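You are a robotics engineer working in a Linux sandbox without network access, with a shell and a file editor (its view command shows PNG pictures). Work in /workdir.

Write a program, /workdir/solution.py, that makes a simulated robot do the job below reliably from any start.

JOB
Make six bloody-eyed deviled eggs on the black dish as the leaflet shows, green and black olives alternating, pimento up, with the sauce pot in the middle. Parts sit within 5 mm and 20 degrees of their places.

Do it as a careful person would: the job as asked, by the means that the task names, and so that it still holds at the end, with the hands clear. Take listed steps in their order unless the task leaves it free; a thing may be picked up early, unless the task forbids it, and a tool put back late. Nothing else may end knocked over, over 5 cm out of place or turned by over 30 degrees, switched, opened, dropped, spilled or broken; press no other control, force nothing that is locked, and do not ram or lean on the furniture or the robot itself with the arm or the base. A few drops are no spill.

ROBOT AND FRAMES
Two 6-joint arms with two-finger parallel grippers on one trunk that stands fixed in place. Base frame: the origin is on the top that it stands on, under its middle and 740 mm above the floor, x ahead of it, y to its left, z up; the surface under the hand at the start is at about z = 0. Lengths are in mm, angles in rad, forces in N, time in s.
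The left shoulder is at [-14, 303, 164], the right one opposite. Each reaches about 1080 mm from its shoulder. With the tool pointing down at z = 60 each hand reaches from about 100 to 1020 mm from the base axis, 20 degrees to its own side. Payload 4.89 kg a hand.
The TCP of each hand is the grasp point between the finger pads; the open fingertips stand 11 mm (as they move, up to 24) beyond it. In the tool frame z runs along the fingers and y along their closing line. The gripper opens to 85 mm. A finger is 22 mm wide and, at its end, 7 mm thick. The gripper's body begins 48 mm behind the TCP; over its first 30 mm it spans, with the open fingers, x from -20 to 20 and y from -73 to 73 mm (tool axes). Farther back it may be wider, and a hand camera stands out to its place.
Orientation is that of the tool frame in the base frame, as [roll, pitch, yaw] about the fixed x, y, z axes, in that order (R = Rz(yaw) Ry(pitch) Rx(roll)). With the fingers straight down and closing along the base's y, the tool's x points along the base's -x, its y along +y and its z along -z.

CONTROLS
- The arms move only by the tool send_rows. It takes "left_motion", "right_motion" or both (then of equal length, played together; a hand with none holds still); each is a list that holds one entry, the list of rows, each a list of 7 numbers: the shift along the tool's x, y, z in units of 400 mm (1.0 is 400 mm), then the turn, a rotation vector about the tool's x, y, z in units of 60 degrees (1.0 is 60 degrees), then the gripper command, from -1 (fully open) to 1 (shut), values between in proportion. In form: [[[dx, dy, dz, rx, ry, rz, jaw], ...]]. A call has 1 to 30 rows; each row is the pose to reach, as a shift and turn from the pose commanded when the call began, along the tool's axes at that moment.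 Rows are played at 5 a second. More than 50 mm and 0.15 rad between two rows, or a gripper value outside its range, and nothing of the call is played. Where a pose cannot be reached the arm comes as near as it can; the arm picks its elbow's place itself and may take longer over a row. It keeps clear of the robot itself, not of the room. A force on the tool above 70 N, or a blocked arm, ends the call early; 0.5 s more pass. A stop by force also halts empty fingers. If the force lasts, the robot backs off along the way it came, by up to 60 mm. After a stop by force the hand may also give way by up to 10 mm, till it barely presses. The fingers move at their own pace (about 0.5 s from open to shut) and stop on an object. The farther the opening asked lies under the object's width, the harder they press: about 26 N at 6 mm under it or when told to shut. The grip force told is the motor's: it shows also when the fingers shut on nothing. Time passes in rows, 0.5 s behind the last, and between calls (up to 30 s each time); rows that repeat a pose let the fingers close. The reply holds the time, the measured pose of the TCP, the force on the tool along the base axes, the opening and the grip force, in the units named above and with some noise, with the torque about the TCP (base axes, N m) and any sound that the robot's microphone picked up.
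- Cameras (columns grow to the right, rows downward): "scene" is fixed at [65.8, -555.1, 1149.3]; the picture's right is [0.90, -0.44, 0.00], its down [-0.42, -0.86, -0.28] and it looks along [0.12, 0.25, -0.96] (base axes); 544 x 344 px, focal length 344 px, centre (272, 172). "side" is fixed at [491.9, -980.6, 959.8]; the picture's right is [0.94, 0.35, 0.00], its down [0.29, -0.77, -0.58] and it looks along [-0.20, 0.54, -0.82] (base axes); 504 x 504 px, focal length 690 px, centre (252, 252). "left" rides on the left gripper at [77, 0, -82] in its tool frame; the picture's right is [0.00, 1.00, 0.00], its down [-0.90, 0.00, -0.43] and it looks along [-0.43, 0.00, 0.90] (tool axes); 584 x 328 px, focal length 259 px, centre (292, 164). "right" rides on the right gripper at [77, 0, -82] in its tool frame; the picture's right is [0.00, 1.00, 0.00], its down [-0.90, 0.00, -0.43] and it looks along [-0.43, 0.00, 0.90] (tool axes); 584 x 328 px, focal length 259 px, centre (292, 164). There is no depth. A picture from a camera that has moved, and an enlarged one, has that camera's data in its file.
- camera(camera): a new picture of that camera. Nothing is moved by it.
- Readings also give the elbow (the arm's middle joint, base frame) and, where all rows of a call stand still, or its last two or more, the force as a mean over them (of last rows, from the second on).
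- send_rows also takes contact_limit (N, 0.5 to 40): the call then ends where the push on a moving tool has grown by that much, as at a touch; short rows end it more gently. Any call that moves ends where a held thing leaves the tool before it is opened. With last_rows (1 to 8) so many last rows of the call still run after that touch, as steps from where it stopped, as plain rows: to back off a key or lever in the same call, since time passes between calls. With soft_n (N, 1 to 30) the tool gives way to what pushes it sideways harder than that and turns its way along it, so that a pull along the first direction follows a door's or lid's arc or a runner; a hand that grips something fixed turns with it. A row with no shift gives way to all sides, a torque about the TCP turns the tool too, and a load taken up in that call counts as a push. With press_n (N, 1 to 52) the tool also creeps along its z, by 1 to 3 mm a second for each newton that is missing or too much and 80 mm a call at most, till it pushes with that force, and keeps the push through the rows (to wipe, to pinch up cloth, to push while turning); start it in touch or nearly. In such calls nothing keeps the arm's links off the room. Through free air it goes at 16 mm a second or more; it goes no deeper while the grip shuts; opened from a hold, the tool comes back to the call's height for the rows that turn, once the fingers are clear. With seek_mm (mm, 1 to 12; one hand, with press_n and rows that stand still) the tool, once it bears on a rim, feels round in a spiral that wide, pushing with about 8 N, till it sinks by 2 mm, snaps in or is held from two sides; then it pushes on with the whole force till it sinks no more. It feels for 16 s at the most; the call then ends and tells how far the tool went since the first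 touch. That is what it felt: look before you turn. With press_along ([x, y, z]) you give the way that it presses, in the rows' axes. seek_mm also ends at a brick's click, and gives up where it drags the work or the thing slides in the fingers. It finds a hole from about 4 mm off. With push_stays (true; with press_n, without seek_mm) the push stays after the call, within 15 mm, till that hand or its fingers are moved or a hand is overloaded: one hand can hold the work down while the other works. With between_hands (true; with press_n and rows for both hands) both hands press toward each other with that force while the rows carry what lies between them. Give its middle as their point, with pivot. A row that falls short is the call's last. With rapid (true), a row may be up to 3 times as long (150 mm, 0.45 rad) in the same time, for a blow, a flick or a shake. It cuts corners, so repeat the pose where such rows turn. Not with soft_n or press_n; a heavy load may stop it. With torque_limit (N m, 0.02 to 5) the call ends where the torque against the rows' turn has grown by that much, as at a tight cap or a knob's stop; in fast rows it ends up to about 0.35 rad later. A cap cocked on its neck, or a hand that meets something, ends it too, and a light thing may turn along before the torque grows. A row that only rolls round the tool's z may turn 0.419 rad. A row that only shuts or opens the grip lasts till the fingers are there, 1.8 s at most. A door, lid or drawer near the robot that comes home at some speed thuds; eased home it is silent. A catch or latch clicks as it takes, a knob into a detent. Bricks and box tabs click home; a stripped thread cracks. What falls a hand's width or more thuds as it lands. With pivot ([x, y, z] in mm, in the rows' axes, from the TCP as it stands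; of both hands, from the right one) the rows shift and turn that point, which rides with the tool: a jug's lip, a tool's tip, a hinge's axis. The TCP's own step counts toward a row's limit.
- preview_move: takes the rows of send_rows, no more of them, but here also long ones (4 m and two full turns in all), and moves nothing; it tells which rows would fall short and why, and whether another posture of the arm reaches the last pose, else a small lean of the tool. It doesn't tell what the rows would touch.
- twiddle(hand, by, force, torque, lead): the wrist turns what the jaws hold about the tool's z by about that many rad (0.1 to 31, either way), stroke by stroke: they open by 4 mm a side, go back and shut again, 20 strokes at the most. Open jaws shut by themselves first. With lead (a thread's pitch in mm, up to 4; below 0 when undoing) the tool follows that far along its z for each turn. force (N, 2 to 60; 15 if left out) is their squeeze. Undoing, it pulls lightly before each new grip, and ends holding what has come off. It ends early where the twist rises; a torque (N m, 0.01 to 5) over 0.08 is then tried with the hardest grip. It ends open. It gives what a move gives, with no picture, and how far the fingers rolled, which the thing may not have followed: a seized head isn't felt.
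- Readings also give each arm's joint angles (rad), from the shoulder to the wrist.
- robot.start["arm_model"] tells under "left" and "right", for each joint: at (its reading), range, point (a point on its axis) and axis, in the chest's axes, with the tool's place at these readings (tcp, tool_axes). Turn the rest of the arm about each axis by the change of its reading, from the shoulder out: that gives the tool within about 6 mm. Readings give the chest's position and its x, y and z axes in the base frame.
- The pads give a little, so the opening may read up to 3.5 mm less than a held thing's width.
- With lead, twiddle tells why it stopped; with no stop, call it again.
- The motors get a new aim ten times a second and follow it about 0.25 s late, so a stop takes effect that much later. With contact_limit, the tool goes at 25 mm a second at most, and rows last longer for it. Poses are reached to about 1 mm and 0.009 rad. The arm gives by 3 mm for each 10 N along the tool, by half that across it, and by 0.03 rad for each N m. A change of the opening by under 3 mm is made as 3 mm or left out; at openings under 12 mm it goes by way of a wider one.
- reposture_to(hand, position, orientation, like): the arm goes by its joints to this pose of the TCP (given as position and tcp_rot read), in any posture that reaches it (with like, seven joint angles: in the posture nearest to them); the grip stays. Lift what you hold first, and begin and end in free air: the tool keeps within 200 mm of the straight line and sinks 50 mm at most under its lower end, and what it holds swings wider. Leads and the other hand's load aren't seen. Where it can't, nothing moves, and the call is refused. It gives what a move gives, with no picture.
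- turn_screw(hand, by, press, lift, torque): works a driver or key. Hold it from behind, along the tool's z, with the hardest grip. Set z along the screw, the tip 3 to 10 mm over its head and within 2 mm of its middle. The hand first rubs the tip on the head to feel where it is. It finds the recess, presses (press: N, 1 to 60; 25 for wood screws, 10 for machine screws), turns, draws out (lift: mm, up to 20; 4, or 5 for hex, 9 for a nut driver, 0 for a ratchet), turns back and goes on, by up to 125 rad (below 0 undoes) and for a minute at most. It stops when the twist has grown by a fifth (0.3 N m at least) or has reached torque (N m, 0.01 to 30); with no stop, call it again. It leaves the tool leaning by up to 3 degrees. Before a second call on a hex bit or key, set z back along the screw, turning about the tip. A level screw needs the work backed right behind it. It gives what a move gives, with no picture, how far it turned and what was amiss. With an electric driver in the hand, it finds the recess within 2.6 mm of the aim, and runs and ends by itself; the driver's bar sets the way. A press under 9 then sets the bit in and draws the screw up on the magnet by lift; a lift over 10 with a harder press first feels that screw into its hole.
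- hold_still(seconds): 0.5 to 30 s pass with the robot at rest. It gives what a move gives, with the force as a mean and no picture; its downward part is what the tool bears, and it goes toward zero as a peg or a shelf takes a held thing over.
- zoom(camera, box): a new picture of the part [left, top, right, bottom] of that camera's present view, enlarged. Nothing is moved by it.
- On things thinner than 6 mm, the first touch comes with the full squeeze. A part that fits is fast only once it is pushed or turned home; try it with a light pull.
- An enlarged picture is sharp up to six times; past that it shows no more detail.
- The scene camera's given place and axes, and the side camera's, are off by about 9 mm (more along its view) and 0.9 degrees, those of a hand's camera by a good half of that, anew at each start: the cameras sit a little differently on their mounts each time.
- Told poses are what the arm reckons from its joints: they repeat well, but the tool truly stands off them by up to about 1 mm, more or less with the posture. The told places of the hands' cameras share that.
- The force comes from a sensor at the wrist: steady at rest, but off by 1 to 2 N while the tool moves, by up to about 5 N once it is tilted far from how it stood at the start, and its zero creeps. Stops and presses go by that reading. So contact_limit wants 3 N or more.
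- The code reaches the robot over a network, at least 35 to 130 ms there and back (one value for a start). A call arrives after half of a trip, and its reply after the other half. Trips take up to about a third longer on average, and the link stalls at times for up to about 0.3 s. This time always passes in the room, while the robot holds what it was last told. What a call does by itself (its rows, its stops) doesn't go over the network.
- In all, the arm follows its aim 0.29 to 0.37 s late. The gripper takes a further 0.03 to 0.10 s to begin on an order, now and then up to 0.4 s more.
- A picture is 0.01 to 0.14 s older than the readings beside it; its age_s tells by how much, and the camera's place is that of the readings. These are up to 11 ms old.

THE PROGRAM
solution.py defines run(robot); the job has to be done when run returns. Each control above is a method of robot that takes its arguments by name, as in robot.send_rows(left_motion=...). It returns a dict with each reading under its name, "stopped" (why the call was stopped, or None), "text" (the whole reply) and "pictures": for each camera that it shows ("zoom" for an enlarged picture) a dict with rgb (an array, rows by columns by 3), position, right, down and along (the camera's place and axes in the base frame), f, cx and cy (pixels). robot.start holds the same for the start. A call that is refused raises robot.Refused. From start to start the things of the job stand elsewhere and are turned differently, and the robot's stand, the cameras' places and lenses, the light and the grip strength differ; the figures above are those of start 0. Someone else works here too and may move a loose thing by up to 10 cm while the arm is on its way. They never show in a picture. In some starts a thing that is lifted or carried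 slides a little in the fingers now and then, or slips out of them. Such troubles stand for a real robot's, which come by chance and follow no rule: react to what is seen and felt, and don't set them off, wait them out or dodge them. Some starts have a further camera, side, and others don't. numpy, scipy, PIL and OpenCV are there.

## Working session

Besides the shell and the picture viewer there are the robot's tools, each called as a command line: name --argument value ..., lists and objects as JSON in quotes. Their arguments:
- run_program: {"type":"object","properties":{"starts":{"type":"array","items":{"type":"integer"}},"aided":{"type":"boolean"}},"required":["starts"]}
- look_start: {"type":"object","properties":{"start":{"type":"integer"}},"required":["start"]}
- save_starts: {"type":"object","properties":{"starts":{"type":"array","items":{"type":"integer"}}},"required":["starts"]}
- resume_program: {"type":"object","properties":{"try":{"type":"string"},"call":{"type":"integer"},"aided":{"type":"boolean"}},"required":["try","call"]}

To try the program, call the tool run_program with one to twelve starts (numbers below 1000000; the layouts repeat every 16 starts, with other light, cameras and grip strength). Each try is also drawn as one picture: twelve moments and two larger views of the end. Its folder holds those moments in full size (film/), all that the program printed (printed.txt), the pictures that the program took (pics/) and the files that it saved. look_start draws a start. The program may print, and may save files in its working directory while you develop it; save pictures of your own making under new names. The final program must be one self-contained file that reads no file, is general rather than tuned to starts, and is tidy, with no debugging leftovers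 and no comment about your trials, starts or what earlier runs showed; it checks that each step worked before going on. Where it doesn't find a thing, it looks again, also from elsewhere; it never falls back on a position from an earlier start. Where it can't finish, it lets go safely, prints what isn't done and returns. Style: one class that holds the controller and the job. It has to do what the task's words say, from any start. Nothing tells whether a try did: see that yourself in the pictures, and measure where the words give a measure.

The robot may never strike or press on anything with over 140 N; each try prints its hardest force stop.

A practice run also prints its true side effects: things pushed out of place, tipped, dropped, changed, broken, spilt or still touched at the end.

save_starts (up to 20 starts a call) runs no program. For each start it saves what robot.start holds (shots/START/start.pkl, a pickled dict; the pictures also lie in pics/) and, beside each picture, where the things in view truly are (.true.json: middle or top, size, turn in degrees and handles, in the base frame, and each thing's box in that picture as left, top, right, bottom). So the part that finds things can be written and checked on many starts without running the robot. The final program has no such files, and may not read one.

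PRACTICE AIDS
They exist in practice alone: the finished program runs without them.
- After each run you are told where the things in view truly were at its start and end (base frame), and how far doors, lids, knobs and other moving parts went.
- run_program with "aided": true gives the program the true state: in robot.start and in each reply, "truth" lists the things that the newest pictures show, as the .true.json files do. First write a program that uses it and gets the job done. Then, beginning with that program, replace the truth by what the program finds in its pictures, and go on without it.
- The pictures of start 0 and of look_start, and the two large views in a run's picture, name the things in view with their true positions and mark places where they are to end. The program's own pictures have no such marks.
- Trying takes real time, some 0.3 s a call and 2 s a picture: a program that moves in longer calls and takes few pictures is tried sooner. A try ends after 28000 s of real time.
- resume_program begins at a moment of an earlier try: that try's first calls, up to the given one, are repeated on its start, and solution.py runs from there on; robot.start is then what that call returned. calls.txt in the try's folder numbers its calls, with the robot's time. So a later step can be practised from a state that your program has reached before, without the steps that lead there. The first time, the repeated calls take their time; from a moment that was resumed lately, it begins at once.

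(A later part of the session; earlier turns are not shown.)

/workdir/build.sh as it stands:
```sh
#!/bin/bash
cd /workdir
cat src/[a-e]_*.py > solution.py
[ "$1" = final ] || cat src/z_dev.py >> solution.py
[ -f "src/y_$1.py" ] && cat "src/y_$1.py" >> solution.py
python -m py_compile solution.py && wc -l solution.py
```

run_program --starts '[515,513,529,545,420,516]' --aided true

```text
start 515: the program ran to its end; ended at 750 s after 536 calls; force stops 0; side effects: none; picture: runs/040_start515/film.png
truly, at the start (base frame, mm): deviled egg dish middle [297.0, -159.0, 8.0], turned -90.0 degrees; dyed egg half middle [402.0, 114.0, 19.0], turned -27.0 degrees; yolk ball middle [188.0, -341.0, 15.0], turned -85.0 degrees; green olive middle [294.0, -337.0, 11.0], turned -85.0 degrees; dyed egg half middle [93.0, -205.0, 10.0], turned 154.0 degrees; yolk ball middle [194.0, -403.0, 15.0], turned -85.0 degrees; black olive middle [299.0, -393.0, 11.0], turned -85.0 degrees; dyed egg half middle [315.0, 141.0, 19.0], turned -106.0 degrees; yolk ball middle [200.0, -465.0, 15.0], turned -85.0 degrees; green olive middle [350.0, -444.0, 11.0], turned -85.0 degrees; dyed egg half middle [301.0, -10.0, 19.0], turned -4.0 degrees; yolk ball middle [246.0, -336.0, 15.0], turned -85.0 degrees; black olive middle [304.0, -449.0, 11.0], turned -85.0 degrees; dyed egg half middle [10.0, -105.0, 10.0], turned 170.0 degrees; yolk ball middle [251.0, -397.0, 15.0], turned -85.0 degrees; green olive middle [345.0, -389.0, 11.0], turned -85.0 degrees
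truly, at the end (base frame, mm): deviled egg dish middle [297.0, -159.0, 8.0], turned -90.0 degrees; dyed egg half middle [239.0, -126.0, 18.0], turned 149.0 degrees; yolk ball middle [239.0, -193.0, 30.0], turned -100.0 degrees; green olive middle [240.0, -193.0, 44.0], turned -57.0 degrees; dyed egg half middle [297.0, -91.0, 18.0], turned 90.0 degrees; yolk ball middle [297.0, -91.0, 30.0], turned -27.0 degrees; black olive middle [299.0, -229.0, 44.0], turned -39.0 degrees; dyed egg half middle [239.0, -193.0, 18.0], turned -150.0 degrees; yolk ball middle [357.0, -124.0, 30.0], turned -24.0 degrees; green olive middle [356.0, -194.0, 44.0], turned -56.0 degrees; dyed egg half middle [298.0, -228.0, 18.0], turned 90.0 degrees; yolk ball middle [357.0, -193.0, 30.0], turned -68.0 degrees; black olive middle [241.0, -126.0, 44.0], turned -24.0 degrees; dyed egg half middle [357.0, -124.0, 18.0], turned -149.0 degrees; yolk ball middle [298.0, -228.0, 30.0], turned -38.0 degrees; green olive middle [298.0, -91.0, 44.0], turned -24.0 degrees
placed 19 setbacks 0

start 513: the program ran to its end; ended at 757 s after 544 calls; force stops 0; side effects: none; picture: runs/040_start513/film.png
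truly, at the start (base frame, mm): deviled egg dish middle [362.0, -116.0, 8.0], turned -95.0 degrees; dyed egg half middle [322.0, 109.0, 19.0], turned 46.0 degrees; yolk ball middle [192.0, -294.0, 15.0], turned -87.0 degrees; green olive middle [298.0, -294.0, 11.0], turned -87.0 degrees; dyed egg half middle [177.0, -202.0, 10.0], turned -31.0 degrees; yolk ball middle [195.0, -356.0, 15.0], turned -87.0 degrees; black olive middle [301.0, -350.0, 11.0], turned -87.0 degrees; dyed egg half middle [606.0, 140.0, 10.0], turned -36.0 degrees; yolk ball middle [199.0, -417.0, 15.0], turned -87.0 degrees; green olive middle [350.0, -403.0, 11.0], turned -87.0 degrees; dyed egg half middle [157.0, -43.0, 10.0], turned -10.0 degrees; yolk ball middle [250.0, -290.0, 15.0], turned -87.0 degrees; black olive middle [304.0, -406.0, 11.0], turned -87.0 degrees; dyed egg half middle [451.0, 105.0, 19.0], turned 78.0 degrees; yolk ball middle [253.0, -352.0, 15.0], turned -87.0 degrees; green olive middle [347.0, -347.0, 11.0], turned -87.0 degrees
truly, at the end (base frame, mm): deviled egg dish middle [362.0, -116.0, 8.0], turned -95.0 degrees; dyed egg half middle [418.0, -155.0, 18.0], turned -35.0 degrees; yolk ball middle [306.0, -76.0, 31.0], turned -107.0 degrees; green olive middle [356.0, -185.0, 44.0], turned -66.0 degrees; dyed egg half middle [368.0, -47.0, 18.0], turned -95.0 degrees; yolk ball middle [356.0, -184.0, 30.0], turned -62.0 degrees; black olive middle [417.0, -156.0, 44.0], turned -3.0 degrees; dyed egg half middle [424.0, -86.0, 18.0], turned 26.0 degrees; yolk ball middle [299.0, -144.0, 30.0], turned -35.0 degrees; green olive middle [306.0, -76.0, 44.0], turned -23.0 degrees; dyed egg half middle [356.0, -184.0, 18.0], turned -96.0 degrees; yolk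 ball middle [424.0, -86.0, 30.0], turned -58.0 degrees; black olive middle [299.0, -145.0, 44.0], turned -31.0 degrees; dyed egg half middle [299.0, -144.0, 18.0], turned 25.0 degrees; yolk ball middle [368.0, -47.0, 31.0], turned -19.0 degrees; green olive middle [425.0, -87.0, 44.0], turned -31.0 degrees
placed 19 setbacks 1

start 529: the program ran to its end; ended at 767 s after 539 calls; force stops 0; side effects: none; picture: runs/040_start529/film.png
truly, at the start (base frame, mm): deviled egg dish middle [362.0, -116.0, 8.0], turned -95.0 degrees; dyed egg half middle [322.0, 109.0, 19.0], turned 46.0 degrees; yolk ball middle [192.0, -294.0, 15.0], turned -87.0 degrees; green olive middle [298.0, -294.0, 11.0], turned -87.0 degrees; dyed egg half middle [177.0, -202.0, 10.0], turned -31.0 degrees; yolk ball middle [195.0, -356.0, 15.0], turned -87.0 degrees; black olive middle [301.0, -350.0, 11.0], turned -87.0 degrees; dyed egg half middle [606.0, 139.0, 10.0], turned -36.0 degrees; yolk ball middle [199.0, -417.0, 15.0], turned -87.0 degrees; green olive middle [350.0, -403.0, 11.0], turned -87.0 degrees; dyed egg half middle [157.0, -43.0, 10.0], turned -10.0 degrees; yolk ball middle [250.0, -290.0, 15.0], turned -87.0 degrees; black olive middle [304.0, -406.0, 11.0], turned -87.0 degrees; dyed egg half middle [451.0, 105.0, 19.0], turned 78.0 degrees; yolk ball middle [253.0, -352.0, 15.0], turned -87.0 degrees; green olive middle [347.0, -347.0, 11.0], turned -87.0 degrees
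truly, at the end (base frame, mm): deviled egg dish middle [362.0, -116.0, 8.0], turned -95.0 degrees; dyed egg half middle [417.0, -154.0, 18.0], turned -36.0 degrees; yolk ball middle [306.0, -76.0, 30.0], turned -106.0 degrees; green olive middle [355.0, -183.0, 44.0], turned -63.0 degrees; dyed egg half middle [368.0, -48.0, 18.0], turned -96.0 degrees; yolk ball middle [355.0, -184.0, 30.0], turned 88.0 degrees; black olive middle [416.0, -155.0, 44.0], turned -17.0 degrees; dyed egg half middle [423.0, -87.0, 18.0], turned 26.0 degrees; yolk ball middle [300.0, -144.0, 31.0], turned -46.0 degrees; green olive middle [307.0, -76.0, 44.0], turned -32.0 degrees; dyed egg half middle [355.0, -184.0, 18.0], turned -95.0 degrees; yolk ball middle [424.0, -87.0, 31.0], turned -138.0 degrees; black olive middle [300.0, -143.0, 44.0], turned -49.0 degrees; dyed egg half middle [300.0, -144.0, 18.0], turned 25.0 degrees; yolk ball middle [368.0, -48.0, 30.0], turned -63.0 degrees; green olive middle [424.0, -86.0, 44.0], turned -47.0 degrees
placed 19 setbacks 0

start 545: the program ran to its end; ended at 797 s after 549 calls; force stops 0; side effects: none; picture: runs/040_start545/film.png
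truly, at the start (base frame, mm): deviled egg dish middle [362.0, -116.0, 8.0], turned -95.0 degrees; dyed egg half middle [322.0, 109.0, 19.0], turned 46.0 degrees; yolk ball middle [192.0, -294.0, 15.0], turned -87.0 degrees; green olive middle [298.0, -294.0, 11.0], turned -87.0 degrees; dyed egg half middle [177.0, -202.0, 10.0], turned -31.0 degrees; yolk ball middle [195.0, -356.0, 15.0], turned -87.0 degrees; black olive middle [301.0, -350.0, 11.0], turned -87.0 degrees; dyed egg half middle [606.0, 139.0, 10.0], turned -36.0 degrees; yolk ball middle [199.0, -417.0, 15.0], turned -87.0 degrees; green olive middle [350.0, -403.0, 11.0], turned -87.0 degrees; dyed egg half middle [157.0, -43.0, 10.0], turned -10.0 degrees; yolk ball middle [250.0, -290.0, 15.0], turned -87.0 degrees; black olive middle [304.0, -406.0, 11.0], turned -87.0 degrees; dyed egg half middle [451.0, 105.0, 19.0], turned 78.0 degrees; yolk ball middle [253.0, -352.0, 15.0], turned -87.0 degrees; green olive middle [347.0, -347.0, 11.0], turned -87.0 degrees
truly, at the end (base frame, mm): deviled egg dish middle [362.0, -116.0, 8.0], turned -95.0 degrees; dyed egg half middle [300.0, -144.0, 18.0], turned 24.0 degrees; yolk ball middle [306.0, -76.0, 30.0], turned -123.0 degrees; green olive middle [356.0, -185.0, 44.0], turned -63.0 degrees; dyed egg half middle [368.0, -48.0, 18.0], turned -95.0 degrees; yolk ball middle [357.0, -184.0, 30.0], turned -93.0 degrees; black olive middle [420.0, -155.0, 44.0], turned -63.0 degrees; dyed egg half middle [424.0, -87.0, 18.0], turned 26.0 degrees; yolk ball middle [300.0, -144.0, 30.0], turned -35.0 degrees; green olive middle [306.0, -77.0, 44.0], turned -31.0 degrees; dyed egg half middle [357.0, -184.0, 18.0], turned -96.0 degrees; yolk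 ball middle [424.0, -87.0, 30.0], turned -57.0 degrees; black olive middle [299.0, -145.0, 44.0], turned 39.0 degrees; dyed egg half middle [418.0, -156.0, 18.0], turned 145.0 degrees; yolk ball middle [368.0, -48.0, 30.0], turned -33.0 degrees; green olive middle [423.0, -89.0, 44.0], turned 40.0 degrees
placed 19 setbacks 0

start 420: the program ran to its end; ended at 752 s after 536 calls; force stops 0; side effects: none; picture: runs/040_start420/film.png
truly, at the start (base frame, mm): deviled egg dish middle [341.0, -346.0, 8.0], turned -88.0 degrees; dyed egg half middle [92.0, -147.0, 10.0], turned -176.0 degrees; yolk ball middle [87.0, -544.0, 15.0], turned -89.0 degrees; green olive middle [193.0, -548.0, 11.0], turned -89.0 degrees; dyed egg half middle [74.0, -224.0, 10.0], turned -23.0 degrees; yolk ball middle [89.0, -606.0, 15.0], turned -89.0 degrees; black olive middle [195.0, -604.0, 11.0], turned -89.0 degrees; dyed egg half middle [122.0, -31.0, 10.0], turned -56.0 degrees; yolk ball middle [90.0, -668.0, 15.0], turned -89.0 degrees; green olive middle [242.0, -659.0, 11.0], turned -89.0 degrees; dyed egg half middle [411.0, -87.0, 19.0], turned -160.0 degrees; yolk ball middle [145.0, -543.0, 15.0], turned -89.0 degrees; black olive middle [196.0, -660.0, 11.0], turned -89.0 degrees; dyed egg half middle [302.0, -66.0, 19.0], turned 66.0 degrees; yolk ball middle [147.0, -605.0, 15.0], turned -89.0 degrees; green olive middle [241.0, -603.0, 11.0], turned -89.0 degrees
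truly, at the end (base frame, mm): deviled egg dish middle [341.0, -346.0, 8.0], turned -88.0 degrees; dyed egg half middle [345.0, -414.0, 18.0], turned 93.0 degrees; yolk ball middle [284.0, -382.0, 31.0], turned -11.0 degrees; green olive middle [283.0, -384.0, 44.0], turned -56.0 degrees; dyed egg half middle [401.0, -378.0, 18.0], turned 153.0 degrees; yolk ball middle [345.0, -414.0, 30.0], turned -57.0 degrees; black olive middle [345.0, -415.0, 44.0], turned -26.0 degrees; dyed egg half middle [338.0, -278.0, 18.0], turned -89.0 degrees; yolk ball middle [401.0, -378.0, 30.0], turned 4.0 degrees; green olive middle [401.0, -378.0, 44.0], turned -26.0 degrees; dyed egg half middle [399.0, -310.0, 18.0], turned -147.0 degrees; yolk ball middle [281.0, -315.0, 30.0], turned -8.0 degrees; black olive middle [398.0, -310.0, 44.0], turned 4.0 degrees; dyed egg half middle [284.0, -382.0, 18.0], turned 32.0 degrees; yolk ball middle [338.0, -278.0, 30.0], turned 2.0 degrees; green olive middle [338.0, -278.0, 44.0], turned -27.0 degrees
placed 19 setbacks 0

start 516: the program ran to its end; ended at 813 s after 564 calls; force stops 0; side effects: none; picture: runs/040_start516/film.png
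truly, at the start (base frame, mm): deviled egg dish middle [341.0, -346.0, 8.0], turned -88.0 degrees; dyed egg half middle [92.0, -147.0, 10.0], turned -176.0 degrees; yolk ball middle [87.0, -544.0, 15.0], turned -89.0 degrees; green olive middle [193.0, -548.0, 11.0], turned -89.0 degrees; dyed egg half middle [74.0, -224.0, 10.0], turned -23.0 degrees; yolk ball middle [89.0, -606.0, 15.0], turned -89.0 degrees; black olive middle [195.0, -604.0, 11.0], turned -89.0 degrees; dyed egg half middle [122.0, -31.0, 10.0], turned -56.0 degrees; yolk ball middle [90.0, -668.0, 15.0], turned -89.0 degrees; green olive middle [242.0, -659.0, 11.0], turned -89.0 degrees; dyed egg half middle [411.0, -87.0, 19.0], turned -160.0 degrees; yolk ball middle [145.0, -543.0, 15.0], turned -89.0 degrees; black olive middle [196.0, -660.0, 11.0], turned -89.0 degrees; dyed egg half middle [302.0, -66.0, 19.0], turned 66.0 degrees; yolk ball middle [147.0, -605.0, 15.0], turned -89.0 degrees; green olive middle [241.0, -603.0, 11.0], turned -89.0 degrees
truly, at the end (base frame, mm): deviled egg dish middle [341.0, -346.0, 8.0], turned -88.0 degrees; dyed egg half middle [343.0, -415.0, 18.0], turned 92.0 degrees; yolk ball middle [284.0, -383.0, 31.0], turned -11.0 degrees; green olive middle [284.0, -382.0, 44.0], turned -56.0 degrees; dyed egg half middle [402.0, -378.0, 18.0], turned -29.0 degrees; yolk ball middle [343.0, -415.0, 30.0], turned 3.0 degrees; black olive middle [343.0, -415.0, 44.0], turned -26.0 degrees; dyed egg half middle [338.0, -277.0, 18.0], turned 91.0 degrees; yolk ball middle [402.0, -378.0, 31.0], turned 19.0 degrees; green olive middle [402.0, -378.0, 44.0], turned -42.0 degrees; dyed egg half middle [399.0, -309.0, 18.0], turned -147.0 degrees; yolk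 ball middle [281.0, -315.0, 31.0], turned -11.0 degrees; black olive middle [399.0, -310.0, 44.0], turned -11.0 degrees; dyed egg half middle [284.0, -383.0, 18.0], turned 32.0 degrees; yolk ball middle [338.0, -277.0, 30.0], turned 4.0 degrees; green olive middle [338.0, -277.0, 44.0], turned -27.0 degrees
placed 19 setbacks 0
```

```bash
cd /workdir && for r in runs/040_*; do echo == $r; grep -E "mount|!!" $r/log.txt | cut -c1-200; done; ./build.sh final && python lint.py; cp solution.py final_v3.py; cp -r src src_v7
```

```text
== runs/040_start420
[ 60.6] mount 260 [  0.7   -4.03 -12.23   0.21  -0.95   0.15] miss 1.39
[ 60.6] mount 258 [  1.25  -4.22 -10.1    0.15  -0.92   0.19] miss 1.89
[119.6] mount 103 [  0.65  -4.1  -12.36   0.17  -1.01   0.16] miss 0.15
[119.6] mount 100 [  0.6   -4.   -12.15   0.2   -1.     0.19] miss 0.15
== runs/040_start513
[ 63.0] mount 202 [-1.97  5.02 15.12 -0.04  0.09 -0.11] miss 0.42
[ 63.0] mount 190 [-2.71  2.86 13.23 -0.38  0.17 -0.07] miss 0.41
[108.8] mount 109 [-1.31  3.08 12.8  -0.38 -0.01 -0.12] miss 0.14
[108.8] mount 113 [-1.32  3.06 12.72 -0.39 -0.02 -0.12] miss 0.14
[381.7] !! Setback: there is no clear way pic 94 ['make', 'fill', 'pick', 'travel', 'fail_at'] (272.0 -350.8 93.5 | yaw 60 tilt 11)
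== runs/040_start515
[ 62.9] mount 203 [-4.61  1.32  7.5   0.2  -0.13 -0.87] miss 0.47
[ 62.9] mount 193 [-4.07  4.34  9.23  0.62 -0.16 -0.92] miss 0.44
[111.5] mount 122 [-3.39  0.97  6.18  0.09 -0.28 -0.9 ] miss 0.14
[111.5] mount 122 [-3.42  0.86  6.27  0.08 -0.27 -0.9 ] miss 0.15
== runs/040_start516
[ 62.5] mount 263 [ 0.9   2.1   5.42 -0.14 -0.28  0.04] miss 1.11
[ 62.5] mount 245 [ 0.98  2.79  6.63 -0.17 -0.3   0.03] miss 0.89
[118.6] mount 102 [-0.44  3.88  7.39  0.05 -0.13 -0.01] miss 0.15
[118.6] mount 99 [-0.4   3.87  7.4   0.05 -0.14  0.02] miss 0.14
== runs/040_start529
[ 59.9] mount 231 [ -2.31  -2.61 -10.51   0.42  -0.37   0.29] miss 0.40
[ 59.9] mount 222 [ -2.81  -1.91 -10.7    0.52  -0.33   0.31] miss 0.40
[107.4] mount 128 [ -1.88  -5.91 -13.54  -0.05  -0.45   0.3 ] miss 0.13
[107.4] mount 124 [ -1.88  -5.89 -13.65  -0.05  -0.44   0.3 ] miss 0.14
== runs/040_start545
[ 64.8] mount 211 [ 1.57  2.19 -1.2   0.43  0.12 -0.09] miss 0.45
[ 64.8] mount 196 [ 1.6   2.31 -2.22  0.47  0.13 -0.1 ] miss 0.44
[111.2] mount 117 [ 2.7   0.02 -4.63  0.13  0.02 -0.13] miss 0.13
[111.2] mount 122 [ 2.65  0.05 -4.6   0.14  0.02 -0.13] miss 0.14
1585 solution.py
undefined set()
```

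run_program --starts '[9008,9009,9010,9011,9012,9013,9014,9015]' --aided false

```text
start 9008: the program ran to its end; ended at 765 s after 547 calls; force stops 0; side effects: none; picture: runs/041_start9008/film.png
truly, at the start (base frame, mm): deviled egg dish middle [373.0, -308.0, 8.0], turned -91.0 degrees; dyed egg half middle [109.0, -264.0, 10.0], turned -135.0 degrees; yolk ball middle [215.0, -488.0, 15.0], turned -86.0 degrees; green olive middle [321.0, -487.0, 11.0], turned -86.0 degrees; dyed egg half middle [100.0, -88.0, 10.0], turned 77.0 degrees; yolk ball middle [219.0, -550.0, 15.0], turned -86.0 degrees; black olive middle [325.0, -543.0, 11.0], turned -86.0 degrees; dyed egg half middle [232.0, -134.0, 19.0], turned 114.0 degrees; yolk ball middle [223.0, -612.0, 15.0], turned -86.0 degrees; green olive middle [375.0, -596.0, 11.0], turned -86.0 degrees; dyed egg half middle [319.0, -127.0, 19.0], turned 124.0 degrees; yolk ball middle [273.0, -484.0, 15.0], turned -86.0 degrees; black olive middle [329.0, -599.0, 11.0], turned -86.0 degrees; dyed egg half middle [528.0, -71.0, 10.0], turned -88.0 degrees; yolk ball middle [277.0, -546.0, 15.0], turned -86.0 degrees; green olive middle [371.0, -540.0, 11.0], turned -86.0 degrees
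truly, at the end (base frame, mm): deviled egg dish middle [373.0, -308.0, 8.0], turned -91.0 degrees; dyed egg half middle [432.0, -275.0, 18.0], turned -150.0 degrees; yolk ball middle [313.0, -340.0, 30.0], turned -42.0 degrees; green olive middle [313.0, -341.0, 44.0], turned -58.0 degrees; dyed egg half middle [432.0, -342.0, 18.0], turned 150.0 degrees; yolk ball middle [315.0, -272.0, 30.0], turned 17.0 degrees; black olive middle [316.0, -272.0, 44.0], turned 3.0 degrees; dyed egg half middle [313.0, -340.0, 18.0], turned 29.0 degrees; yolk ball middle [432.0, -342.0, 30.0], turned -27.0 degrees; green olive middle [432.0, -343.0, 44.0], turned -41.0 degrees; dyed egg half middle [315.0, -272.0, 18.0], turned -31.0 degrees; yolk ball middle [372.0, -375.0, 30.0], turned -89.0 degrees; black olive middle [433.0, -274.0, 44.0], turned -43.0 degrees; dyed egg half middle [375.0, -239.0, 18.0], turned -92.0 degrees; yolk ball middle [375.0, -239.0, 30.0], turned -27.0 degrees; green olive middle [375.0, -239.0, 44.0], turned -44.0 degrees
Setback: there is no clear way

start 9009: the program ran to its end; ended at 787 s after 546 calls; force stops 0; side effects: none; picture: runs/041_start9009/film.png
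truly, at the start (base frame, mm): deviled egg dish middle [362.0, -116.0, 8.0], turned -95.0 degrees; dyed egg half middle [322.0, 109.0, 19.0], turned 46.0 degrees; yolk ball middle [192.0, -294.0, 15.0], turned -87.0 degrees; green olive middle [298.0, -294.0, 11.0], turned -87.0 degrees; dyed egg half middle [177.0, -202.0, 10.0], turned -31.0 degrees; yolk ball middle [195.0, -356.0, 15.0], turned -87.0 degrees; black olive middle [301.0, -350.0, 11.0], turned -87.0 degrees; dyed egg half middle [606.0, 139.0, 10.0], turned -36.0 degrees; yolk ball middle [199.0, -417.0, 15.0], turned -87.0 degrees; green olive middle [350.0, -403.0, 11.0], turned -87.0 degrees; dyed egg half middle [157.0, -43.0, 10.0], turned -10.0 degrees; yolk ball middle [250.0, -290.0, 15.0], turned -87.0 degrees; black olive middle [304.0, -406.0, 11.0], turned -87.0 degrees; dyed egg half middle [451.0, 105.0, 19.0], turned 78.0 degrees; yolk ball middle [253.0, -352.0, 15.0], turned -87.0 degrees; green olive middle [347.0, -347.0, 11.0], turned -87.0 degrees
truly, at the end (base frame, mm): deviled egg dish middle [362.0, -116.0, 8.0], turned -95.0 degrees; dyed egg half middle [356.0, -184.0, 18.0], turned 84.0 degrees; yolk ball middle [306.0, -77.0, 30.0], turned -76.0 degrees; green olive middle [357.0, -183.0, 44.0], turned -63.0 degrees; dyed egg half middle [367.0, -48.0, 18.0], turned -96.0 degrees; yolk ball middle [356.0, -184.0, 30.0], turned -77.0 degrees; black olive middle [416.0, -155.0, 44.0], turned -3.0 degrees; dyed egg half middle [424.0, -87.0, 18.0], turned 24.0 degrees; yolk ball middle [299.0, -144.0, 30.0], turned -35.0 degrees; green olive middle [307.0, -77.0, 44.0], turned -32.0 degrees; dyed egg half middle [416.0, -155.0, 18.0], turned 145.0 degrees; yolk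 ball middle [367.0, -48.0, 30.0], turned -62.0 degrees; black olive middle [300.0, -144.0, 44.0], turned -31.0 degrees; dyed egg half middle [299.0, -144.0, 18.0], turned 25.0 degrees; yolk ball middle [416.0, -155.0, 30.0], turned -125.0 degrees; green olive middle [422.0, -87.0, 44.0], turned -48.0 degrees

start 9010: the program ran to its end; ended at 809 s after 562 calls; force stops 0; side effects: none; picture: runs/041_start9010/film.png
truly, at the start (base frame, mm): deviled egg dish middle [286.0, -174.0, 8.0], turned -91.0 degrees; dyed egg half middle [229.0, 55.0, 19.0], turned 54.0 degrees; yolk ball middle [203.0, -343.0, 15.0], turned -88.0 degrees; green olive middle [309.0, -345.0, 11.0], turned -88.0 degrees; dyed egg half middle [394.0, 11.0, 19.0], turned 92.0 degrees; yolk ball middle [205.0, -405.0, 15.0], turned -88.0 degrees; black olive middle [311.0, -401.0, 11.0], turned -88.0 degrees; dyed egg half middle [325.0, 95.0, 19.0], turned 23.0 degrees; yolk ball middle [207.0, -467.0, 15.0], turned -88.0 degrees; green olive middle [359.0, -455.0, 11.0], turned -88.0 degrees; dyed egg half middle [56.0, -116.0, 10.0], turned -102.0 degrees; yolk ball middle [261.0, -341.0, 15.0], turned -88.0 degrees; black olive middle [313.0, -457.0, 11.0], turned -88.0 degrees; dyed egg half middle [111.0, -19.0, 10.0], turned 0.0 degrees; yolk ball middle [263.0, -403.0, 15.0], turned -88.0 degrees; green olive middle [357.0, -399.0, 11.0], turned -88.0 degrees
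truly, at the end (base frame, mm): deviled egg dish middle [286.0, -174.0, 8.0], turned -91.0 degrees; dyed egg half middle [345.0, -209.0, 18.0], turned -30.0 degrees; yolk ball middle [227.0, -138.0, 30.0], turned -72.0 degrees; green olive middle [227.0, -208.0, 44.0], turned -60.0 degrees; dyed egg half middle [286.0, -243.0, 18.0], turned 89.0 degrees; yolk ball middle [227.0, -208.0, 30.0], turned -59.0 degrees; black olive middle [287.0, -241.0, 44.0], turned -59.0 degrees; dyed egg half middle [227.0, -138.0, 18.0], turned 148.0 degrees; yolk ball middle [286.0, -243.0, 30.0], turned -60.0 degrees; green olive middle [288.0, -106.0, 44.0], turned -15.0 degrees; dyed egg half middle [227.0, -208.0, 18.0], turned -150.0 degrees; yolk ball middle [346.0, -141.0, 30.0], turned -60.0 degrees; black olive middle [227.0, -139.0, 44.0], turned 16.0 degrees; dyed egg half middle [346.0, -141.0, 18.0], turned -151.0 degrees; yolk ball middle [345.0, -209.0, 30.0], turned -30.0 degrees; green olive middle [345.0, -209.0, 44.0], turned -73.0 degrees

start 9011: the program ran to its end; ended at 765 s after 538 calls; force stops 0; side effects: none; picture: runs/041_start9011/film.png
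truly, at the start (base frame, mm): deviled egg dish middle [297.0, -159.0, 8.0], turned -90.0 degrees; dyed egg half middle [402.0, 114.0, 19.0], turned -27.0 degrees; yolk ball middle [188.0, -341.0, 15.0], turned -85.0 degrees; green olive middle [294.0, -337.0, 11.0], turned -85.0 degrees; dyed egg half middle [93.0, -205.0, 10.0], turned 154.0 degrees; yolk ball middle [194.0, -403.0, 15.0], turned -85.0 degrees; black olive middle [299.0, -393.0, 11.0], turned -85.0 degrees; dyed egg half middle [315.0, 141.0, 19.0], turned -106.0 degrees; yolk ball middle [200.0, -465.0, 15.0], turned -85.0 degrees; green olive middle [350.0, -444.0, 11.0], turned -85.0 degrees; dyed egg half middle [301.0, -10.0, 19.0], turned -4.0 degrees; yolk ball middle [246.0, -336.0, 15.0], turned -85.0 degrees; black olive middle [304.0, -449.0, 11.0], turned -85.0 degrees; dyed egg half middle [10.0, -105.0, 10.0], turned 170.0 degrees; yolk ball middle [251.0, -397.0, 15.0], turned -85.0 degrees; green olive middle [345.0, -389.0, 11.0], turned -85.0 degrees
truly, at the end (base frame, mm): deviled egg dish middle [297.0, -159.0, 8.0], turned -90.0 degrees; dyed egg half middle [297.0, -227.0, 18.0], turned -91.0 degrees; yolk ball middle [238.0, -125.0, 30.0], turned -56.0 degrees; green olive middle [238.0, -194.0, 44.0], turned -57.0 degrees; dyed egg half middle [297.0, -91.0, 18.0], turned 89.0 degrees; yolk ball middle [238.0, -194.0, 30.0], turned -26.0 degrees; black olive middle [297.0, -226.0, 44.0], turned -99.0 degrees; dyed egg half middle [238.0, -194.0, 18.0], turned -150.0 degrees; yolk ball middle [297.0, -227.0, 30.0], turned -56.0 degrees; green olive middle [297.0, -91.0, 44.0], turned -10.0 degrees; dyed egg half middle [356.0, -193.0, 18.0], turned -30.0 degrees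; yolk ball middle [356.0, -125.0, 30.0], turned -69.0 degrees; black olive middle [238.0, -126.0, 44.0], turned -86.0 degrees; dyed egg half middle [356.0, -125.0, 18.0], turned -148.0 degrees; yolk ball middle [356.0, -193.0, 30.0], turned -39.0 degrees; green olive middle [355.0, -192.0, 44.0], turned -68.0 degrees

start 9012: the program ran to its end; ended at 746 s after 541 calls; force stops 0; side effects: none; picture: runs/041_start9012/film.png
truly, at the start (base frame, mm): deviled egg dish middle [341.0, -346.0, 8.0], turned -88.0 degrees; dyed egg half middle [92.0, -147.0, 10.0], turned -176.0 degrees; yolk ball middle [87.0, -544.0, 15.0], turned -89.0 degrees; green olive middle [193.0, -548.0, 11.0], turned -89.0 degrees; dyed egg half middle [74.0, -224.0, 10.0], turned -23.0 degrees; yolk ball middle [89.0, -606.0, 15.0], turned -89.0 degrees; black olive middle [195.0, -604.0, 11.0], turned -89.0 degrees; dyed egg half middle [122.0, -31.0, 10.0], turned -56.0 degrees; yolk ball middle [90.0, -668.0, 15.0], turned -89.0 degrees; green olive middle [242.0, -659.0, 11.0], turned -89.0 degrees; dyed egg half middle [411.0, -87.0, 19.0], turned -160.0 degrees; yolk ball middle [145.0, -543.0, 15.0], turned -89.0 degrees; black olive middle [196.0, -660.0, 11.0], turned -89.0 degrees; dyed egg half middle [302.0, -66.0, 19.0], turned 66.0 degrees; yolk ball middle [147.0, -605.0, 15.0], turned -89.0 degrees; green olive middle [241.0, -603.0, 11.0], turned -89.0 degrees
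truly, at the end (base frame, mm): deviled egg dish middle [341.0, -346.0, 8.0], turned -88.0 degrees; dyed egg half middle [344.0, -414.0, 18.0], turned 91.0 degrees; yolk ball middle [284.0, -383.0, 31.0], turned -10.0 degrees; green olive middle [285.0, -383.0, 44.0], turned -56.0 degrees; dyed egg half middle [400.0, -310.0, 18.0], turned -147.0 degrees; yolk ball middle [344.0, -414.0, 30.0], turned -58.0 degrees; black olive middle [343.0, -415.0, 44.0], turned -17.0 degrees; dyed egg half middle [402.0, -378.0, 18.0], turned 152.0 degrees; yolk ball middle [402.0, -378.0, 30.0], turned 93.0 degrees; green olive middle [402.0, -378.0, 44.0], turned 4.0 degrees; dyed egg half middle [339.0, -278.0, 18.0], turned 93.0 degrees; yolk ball middle [281.0, -315.0, 31.0], turned -11.0 degrees; black olive middle [399.0, -311.0, 44.0], turned 34.0 degrees; dyed egg half middle [284.0, -383.0, 18.0], turned 32.0 degrees; yolk ball middle [339.0, -278.0, 30.0], turned 3.0 degrees; green olive middle [338.0, -278.0, 44.0], turned -27.0 degrees

start 9013: the program ran to its end; ended at 787 s after 548 calls; force stops 0; side effects: none; picture: runs/041_start9013/film.png
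truly, at the start (base frame, mm): deviled egg dish middle [341.0, -159.0, 8.0], turned 180.0 degrees; dyed egg half middle [495.0, 149.0, 10.0], turned -152.0 degrees; yolk ball middle [185.0, -329.0, 15.0], turned -89.0 degrees; green olive middle [291.0, -333.0, 11.0], turned -89.0 degrees; dyed egg half middle [118.0, -27.0, 10.0], turned -64.0 degrees; yolk ball middle [186.0, -391.0, 15.0], turned -89.0 degrees; black olive middle [292.0, -389.0, 11.0], turned -89.0 degrees; dyed egg half middle [177.0, -204.0, 10.0], turned 7.0 degrees; yolk ball middle [187.0, -453.0, 15.0], turned -89.0 degrees; green olive middle [339.0, -444.0, 11.0], turned -89.0 degrees; dyed egg half middle [114.0, -121.0, 10.0], turned 26.0 degrees; yolk ball middle [243.0, -328.0, 15.0], turned -89.0 degrees; black olive middle [293.0, -445.0, 11.0], turned -89.0 degrees; dyed egg half middle [319.0, 145.0, 19.0], turned 33.0 degrees; yolk ball middle [244.0, -390.0, 15.0], turned -89.0 degrees; green olive middle [338.0, -388.0, 11.0], turned -89.0 degrees
truly, at the end (base frame, mm): deviled egg dish middle [341.0, -159.0, 8.0], turned 180.0 degrees; dyed egg half middle [308.0, -99.0, 18.0], turned -61.0 degrees; yolk ball middle [273.0, -159.0, 31.0], turned -74.0 degrees; green olive middle [308.0, -217.0, 44.0], turned -60.0 degrees; dyed egg half middle [376.0, -100.0, 18.0], turned 60.0 degrees; yolk ball middle [376.0, -100.0, 30.0], turned -60.0 degrees; black olive middle [272.0, -159.0, 44.0], turned 46.0 degrees; dyed egg half middle [409.0, -160.0, 18.0], turned 0.0 degrees; yolk ball middle [307.0, -218.0, 30.0], turned -30.0 degrees; green olive middle [409.0, -159.0, 44.0], turned -30.0 degrees; dyed egg half middle [273.0, -159.0, 18.0], turned 0.0 degrees; yolk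 ball middle [409.0, -160.0, 31.0], turned -75.0 degrees; black olive middle [374.0, -217.0, 44.0], turned -15.0 degrees; dyed egg half middle [307.0, -218.0, 18.0], turned 60.0 degrees; yolk ball middle [375.0, -218.0, 31.0], turned -75.0 degrees; green olive middle [308.0, -99.0, 44.0], turned -29.0 degrees

start 9014: the program ran to its end; ended at 761 s after 558 calls; force stops 0; side effects: none; picture: runs/041_start9014/film.png
truly, at the start (base frame, mm): deviled egg dish middle [264.0, -367.0, 8.0], turned -92.0 degrees; dyed egg half middle [221.0, -56.0, 19.0], turned 18.0 degrees; yolk ball middle [189.0, -534.0, 15.0], turned -90.0 degrees; green olive middle [295.0, -540.0, 11.0], turned -90.0 degrees; dyed egg half middle [90.0, -153.0, 10.0], turned -144.0 degrees; yolk ball middle [189.0, -596.0, 15.0], turned -90.0 degrees; black olive middle [295.0, -596.0, 11.0], turned -90.0 degrees; dyed egg half middle [336.0, -50.0, 19.0], turned 13.0 degrees; yolk ball middle [189.0, -658.0, 15.0], turned -90.0 degrees; green olive middle [341.0, -652.0, 11.0], turned -90.0 degrees; dyed egg half middle [221.0, -154.0, 19.0], turned -83.0 degrees; yolk ball middle [247.0, -534.0, 15.0], turned -90.0 degrees; black olive middle [295.0, -652.0, 11.0], turned -90.0 degrees; dyed egg half middle [436.0, -80.0, 19.0], turned -36.0 degrees; yolk ball middle [247.0, -596.0, 15.0], turned -90.0 degrees; green olive middle [341.0, -596.0, 11.0], turned -90.0 degrees
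truly, at the end (base frame, mm): deviled egg dish middle [264.0, -367.0, 8.0], turned -92.0 degrees; dyed egg half middle [206.0, -330.0, 18.0], turned -32.0 degrees; yolk ball middle [204.0, -399.0, 30.0], turned -93.0 degrees; green olive middle [207.0, -330.0, 44.0], turned -47.0 degrees; dyed egg half middle [261.0, -435.0, 18.0], turned -91.0 degrees; yolk ball middle [206.0, -330.0, 30.0], turned 1.0 degrees; black olive middle [204.0, -399.0, 44.0], turned -32.0 degrees; dyed egg half middle [325.0, -335.0, 18.0], turned 28.0 degrees; yolk ball middle [321.0, -403.0, 30.0], turned -33.0 degrees; green olive middle [261.0, -436.0, 44.0], turned -3.0 degrees; dyed egg half middle [204.0, -399.0, 18.0], turned -153.0 degrees; yolk ball middle [261.0, -435.0, 30.0], turned -33.0 degrees; black olive middle [320.0, -403.0, 44.0], turned -48.0 degrees; dyed egg half middle [321.0, -403.0, 18.0], turned -33.0 degrees; yolk ball middle [266.0, -298.0, 30.0], turned -32.0 degrees; green olive middle [324.0, -335.0, 44.0], turned -48.0 degrees
Setback: the egg half is not where it was

start 9015: the program ran to its end; ended at 772 s after 557 calls; force stops 0; side effects: none; picture: runs/041_start9015/film.png
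truly, at the start (base frame, mm): deviled egg dish middle [339.0, -117.0, 8.0], turned -93.0 degrees; dyed egg half middle [373.0, 89.0, 19.0], turned -154.0 degrees; yolk ball middle [219.0, -293.0, 15.0], turned -87.0 degrees; green olive middle [326.0, -293.0, 11.0], turned -87.0 degrees; dyed egg half middle [157.0, -176.0, 10.0], turned 149.0 degrees; yolk ball middle [222.0, -355.0, 15.0], turned -87.0 degrees; black olive middle [328.0, -349.0, 11.0], turned -87.0 degrees; dyed egg half middle [441.0, 203.0, 12.0], turned 11.0 degrees; yolk ball middle [226.0, -417.0, 15.0], turned -87.0 degrees; green olive middle [377.0, -403.0, 11.0], turned -87.0 degrees; dyed egg half middle [135.0, 128.0, 10.0], turned 119.0 degrees; yolk ball middle [277.0, -290.0, 15.0], turned -87.0 degrees; black olive middle [331.0, -405.0, 11.0], turned -87.0 degrees; dyed egg half middle [279.0, 59.0, 19.0], turned 138.0 degrees; yolk ball middle [280.0, -352.0, 15.0], turned -87.0 degrees; green olive middle [374.0, -347.0, 11.0], turned -87.0 degrees
truly, at the end (base frame, mm): deviled egg dish middle [339.0, -117.0, 8.0], turned -93.0 degrees; dyed egg half middle [279.0, -148.0, 18.0], turned -154.0 degrees; yolk ball middle [283.0, -80.0, 31.0], turned -74.0 degrees; green olive middle [335.0, -185.0, 44.0], turned -61.0 degrees; dyed egg half middle [283.0, -80.0, 18.0], turned 148.0 degrees; yolk ball middle [335.0, -185.0, 31.0], turned -46.0 degrees; black olive middle [397.0, -155.0, 44.0], turned -16.0 degrees; dyed egg half middle [343.0, -49.0, 18.0], turned -95.0 degrees; yolk ball middle [279.0, -148.0, 30.0], turned -60.0 degrees; green olive middle [282.0, -81.0, 44.0], turned -30.0 degrees; dyed egg half middle [401.0, -86.0, 18.0], turned 26.0 degrees; yolk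 ball middle [401.0, -86.0, 31.0], turned -107.0 degrees; black olive middle [280.0, -148.0, 44.0], turned -60.0 degrees; dyed egg half middle [335.0, -185.0, 18.0], turned 86.0 degrees; yolk ball middle [343.0, -49.0, 30.0], turned 30.0 degrees; green olive middle [401.0, -87.0, 44.0], turned -46.0 degrees
Setback: the olive is not where it was
```

```bash
cd /workdir && python t_sheet.py 041
```

```text
(no output)
```

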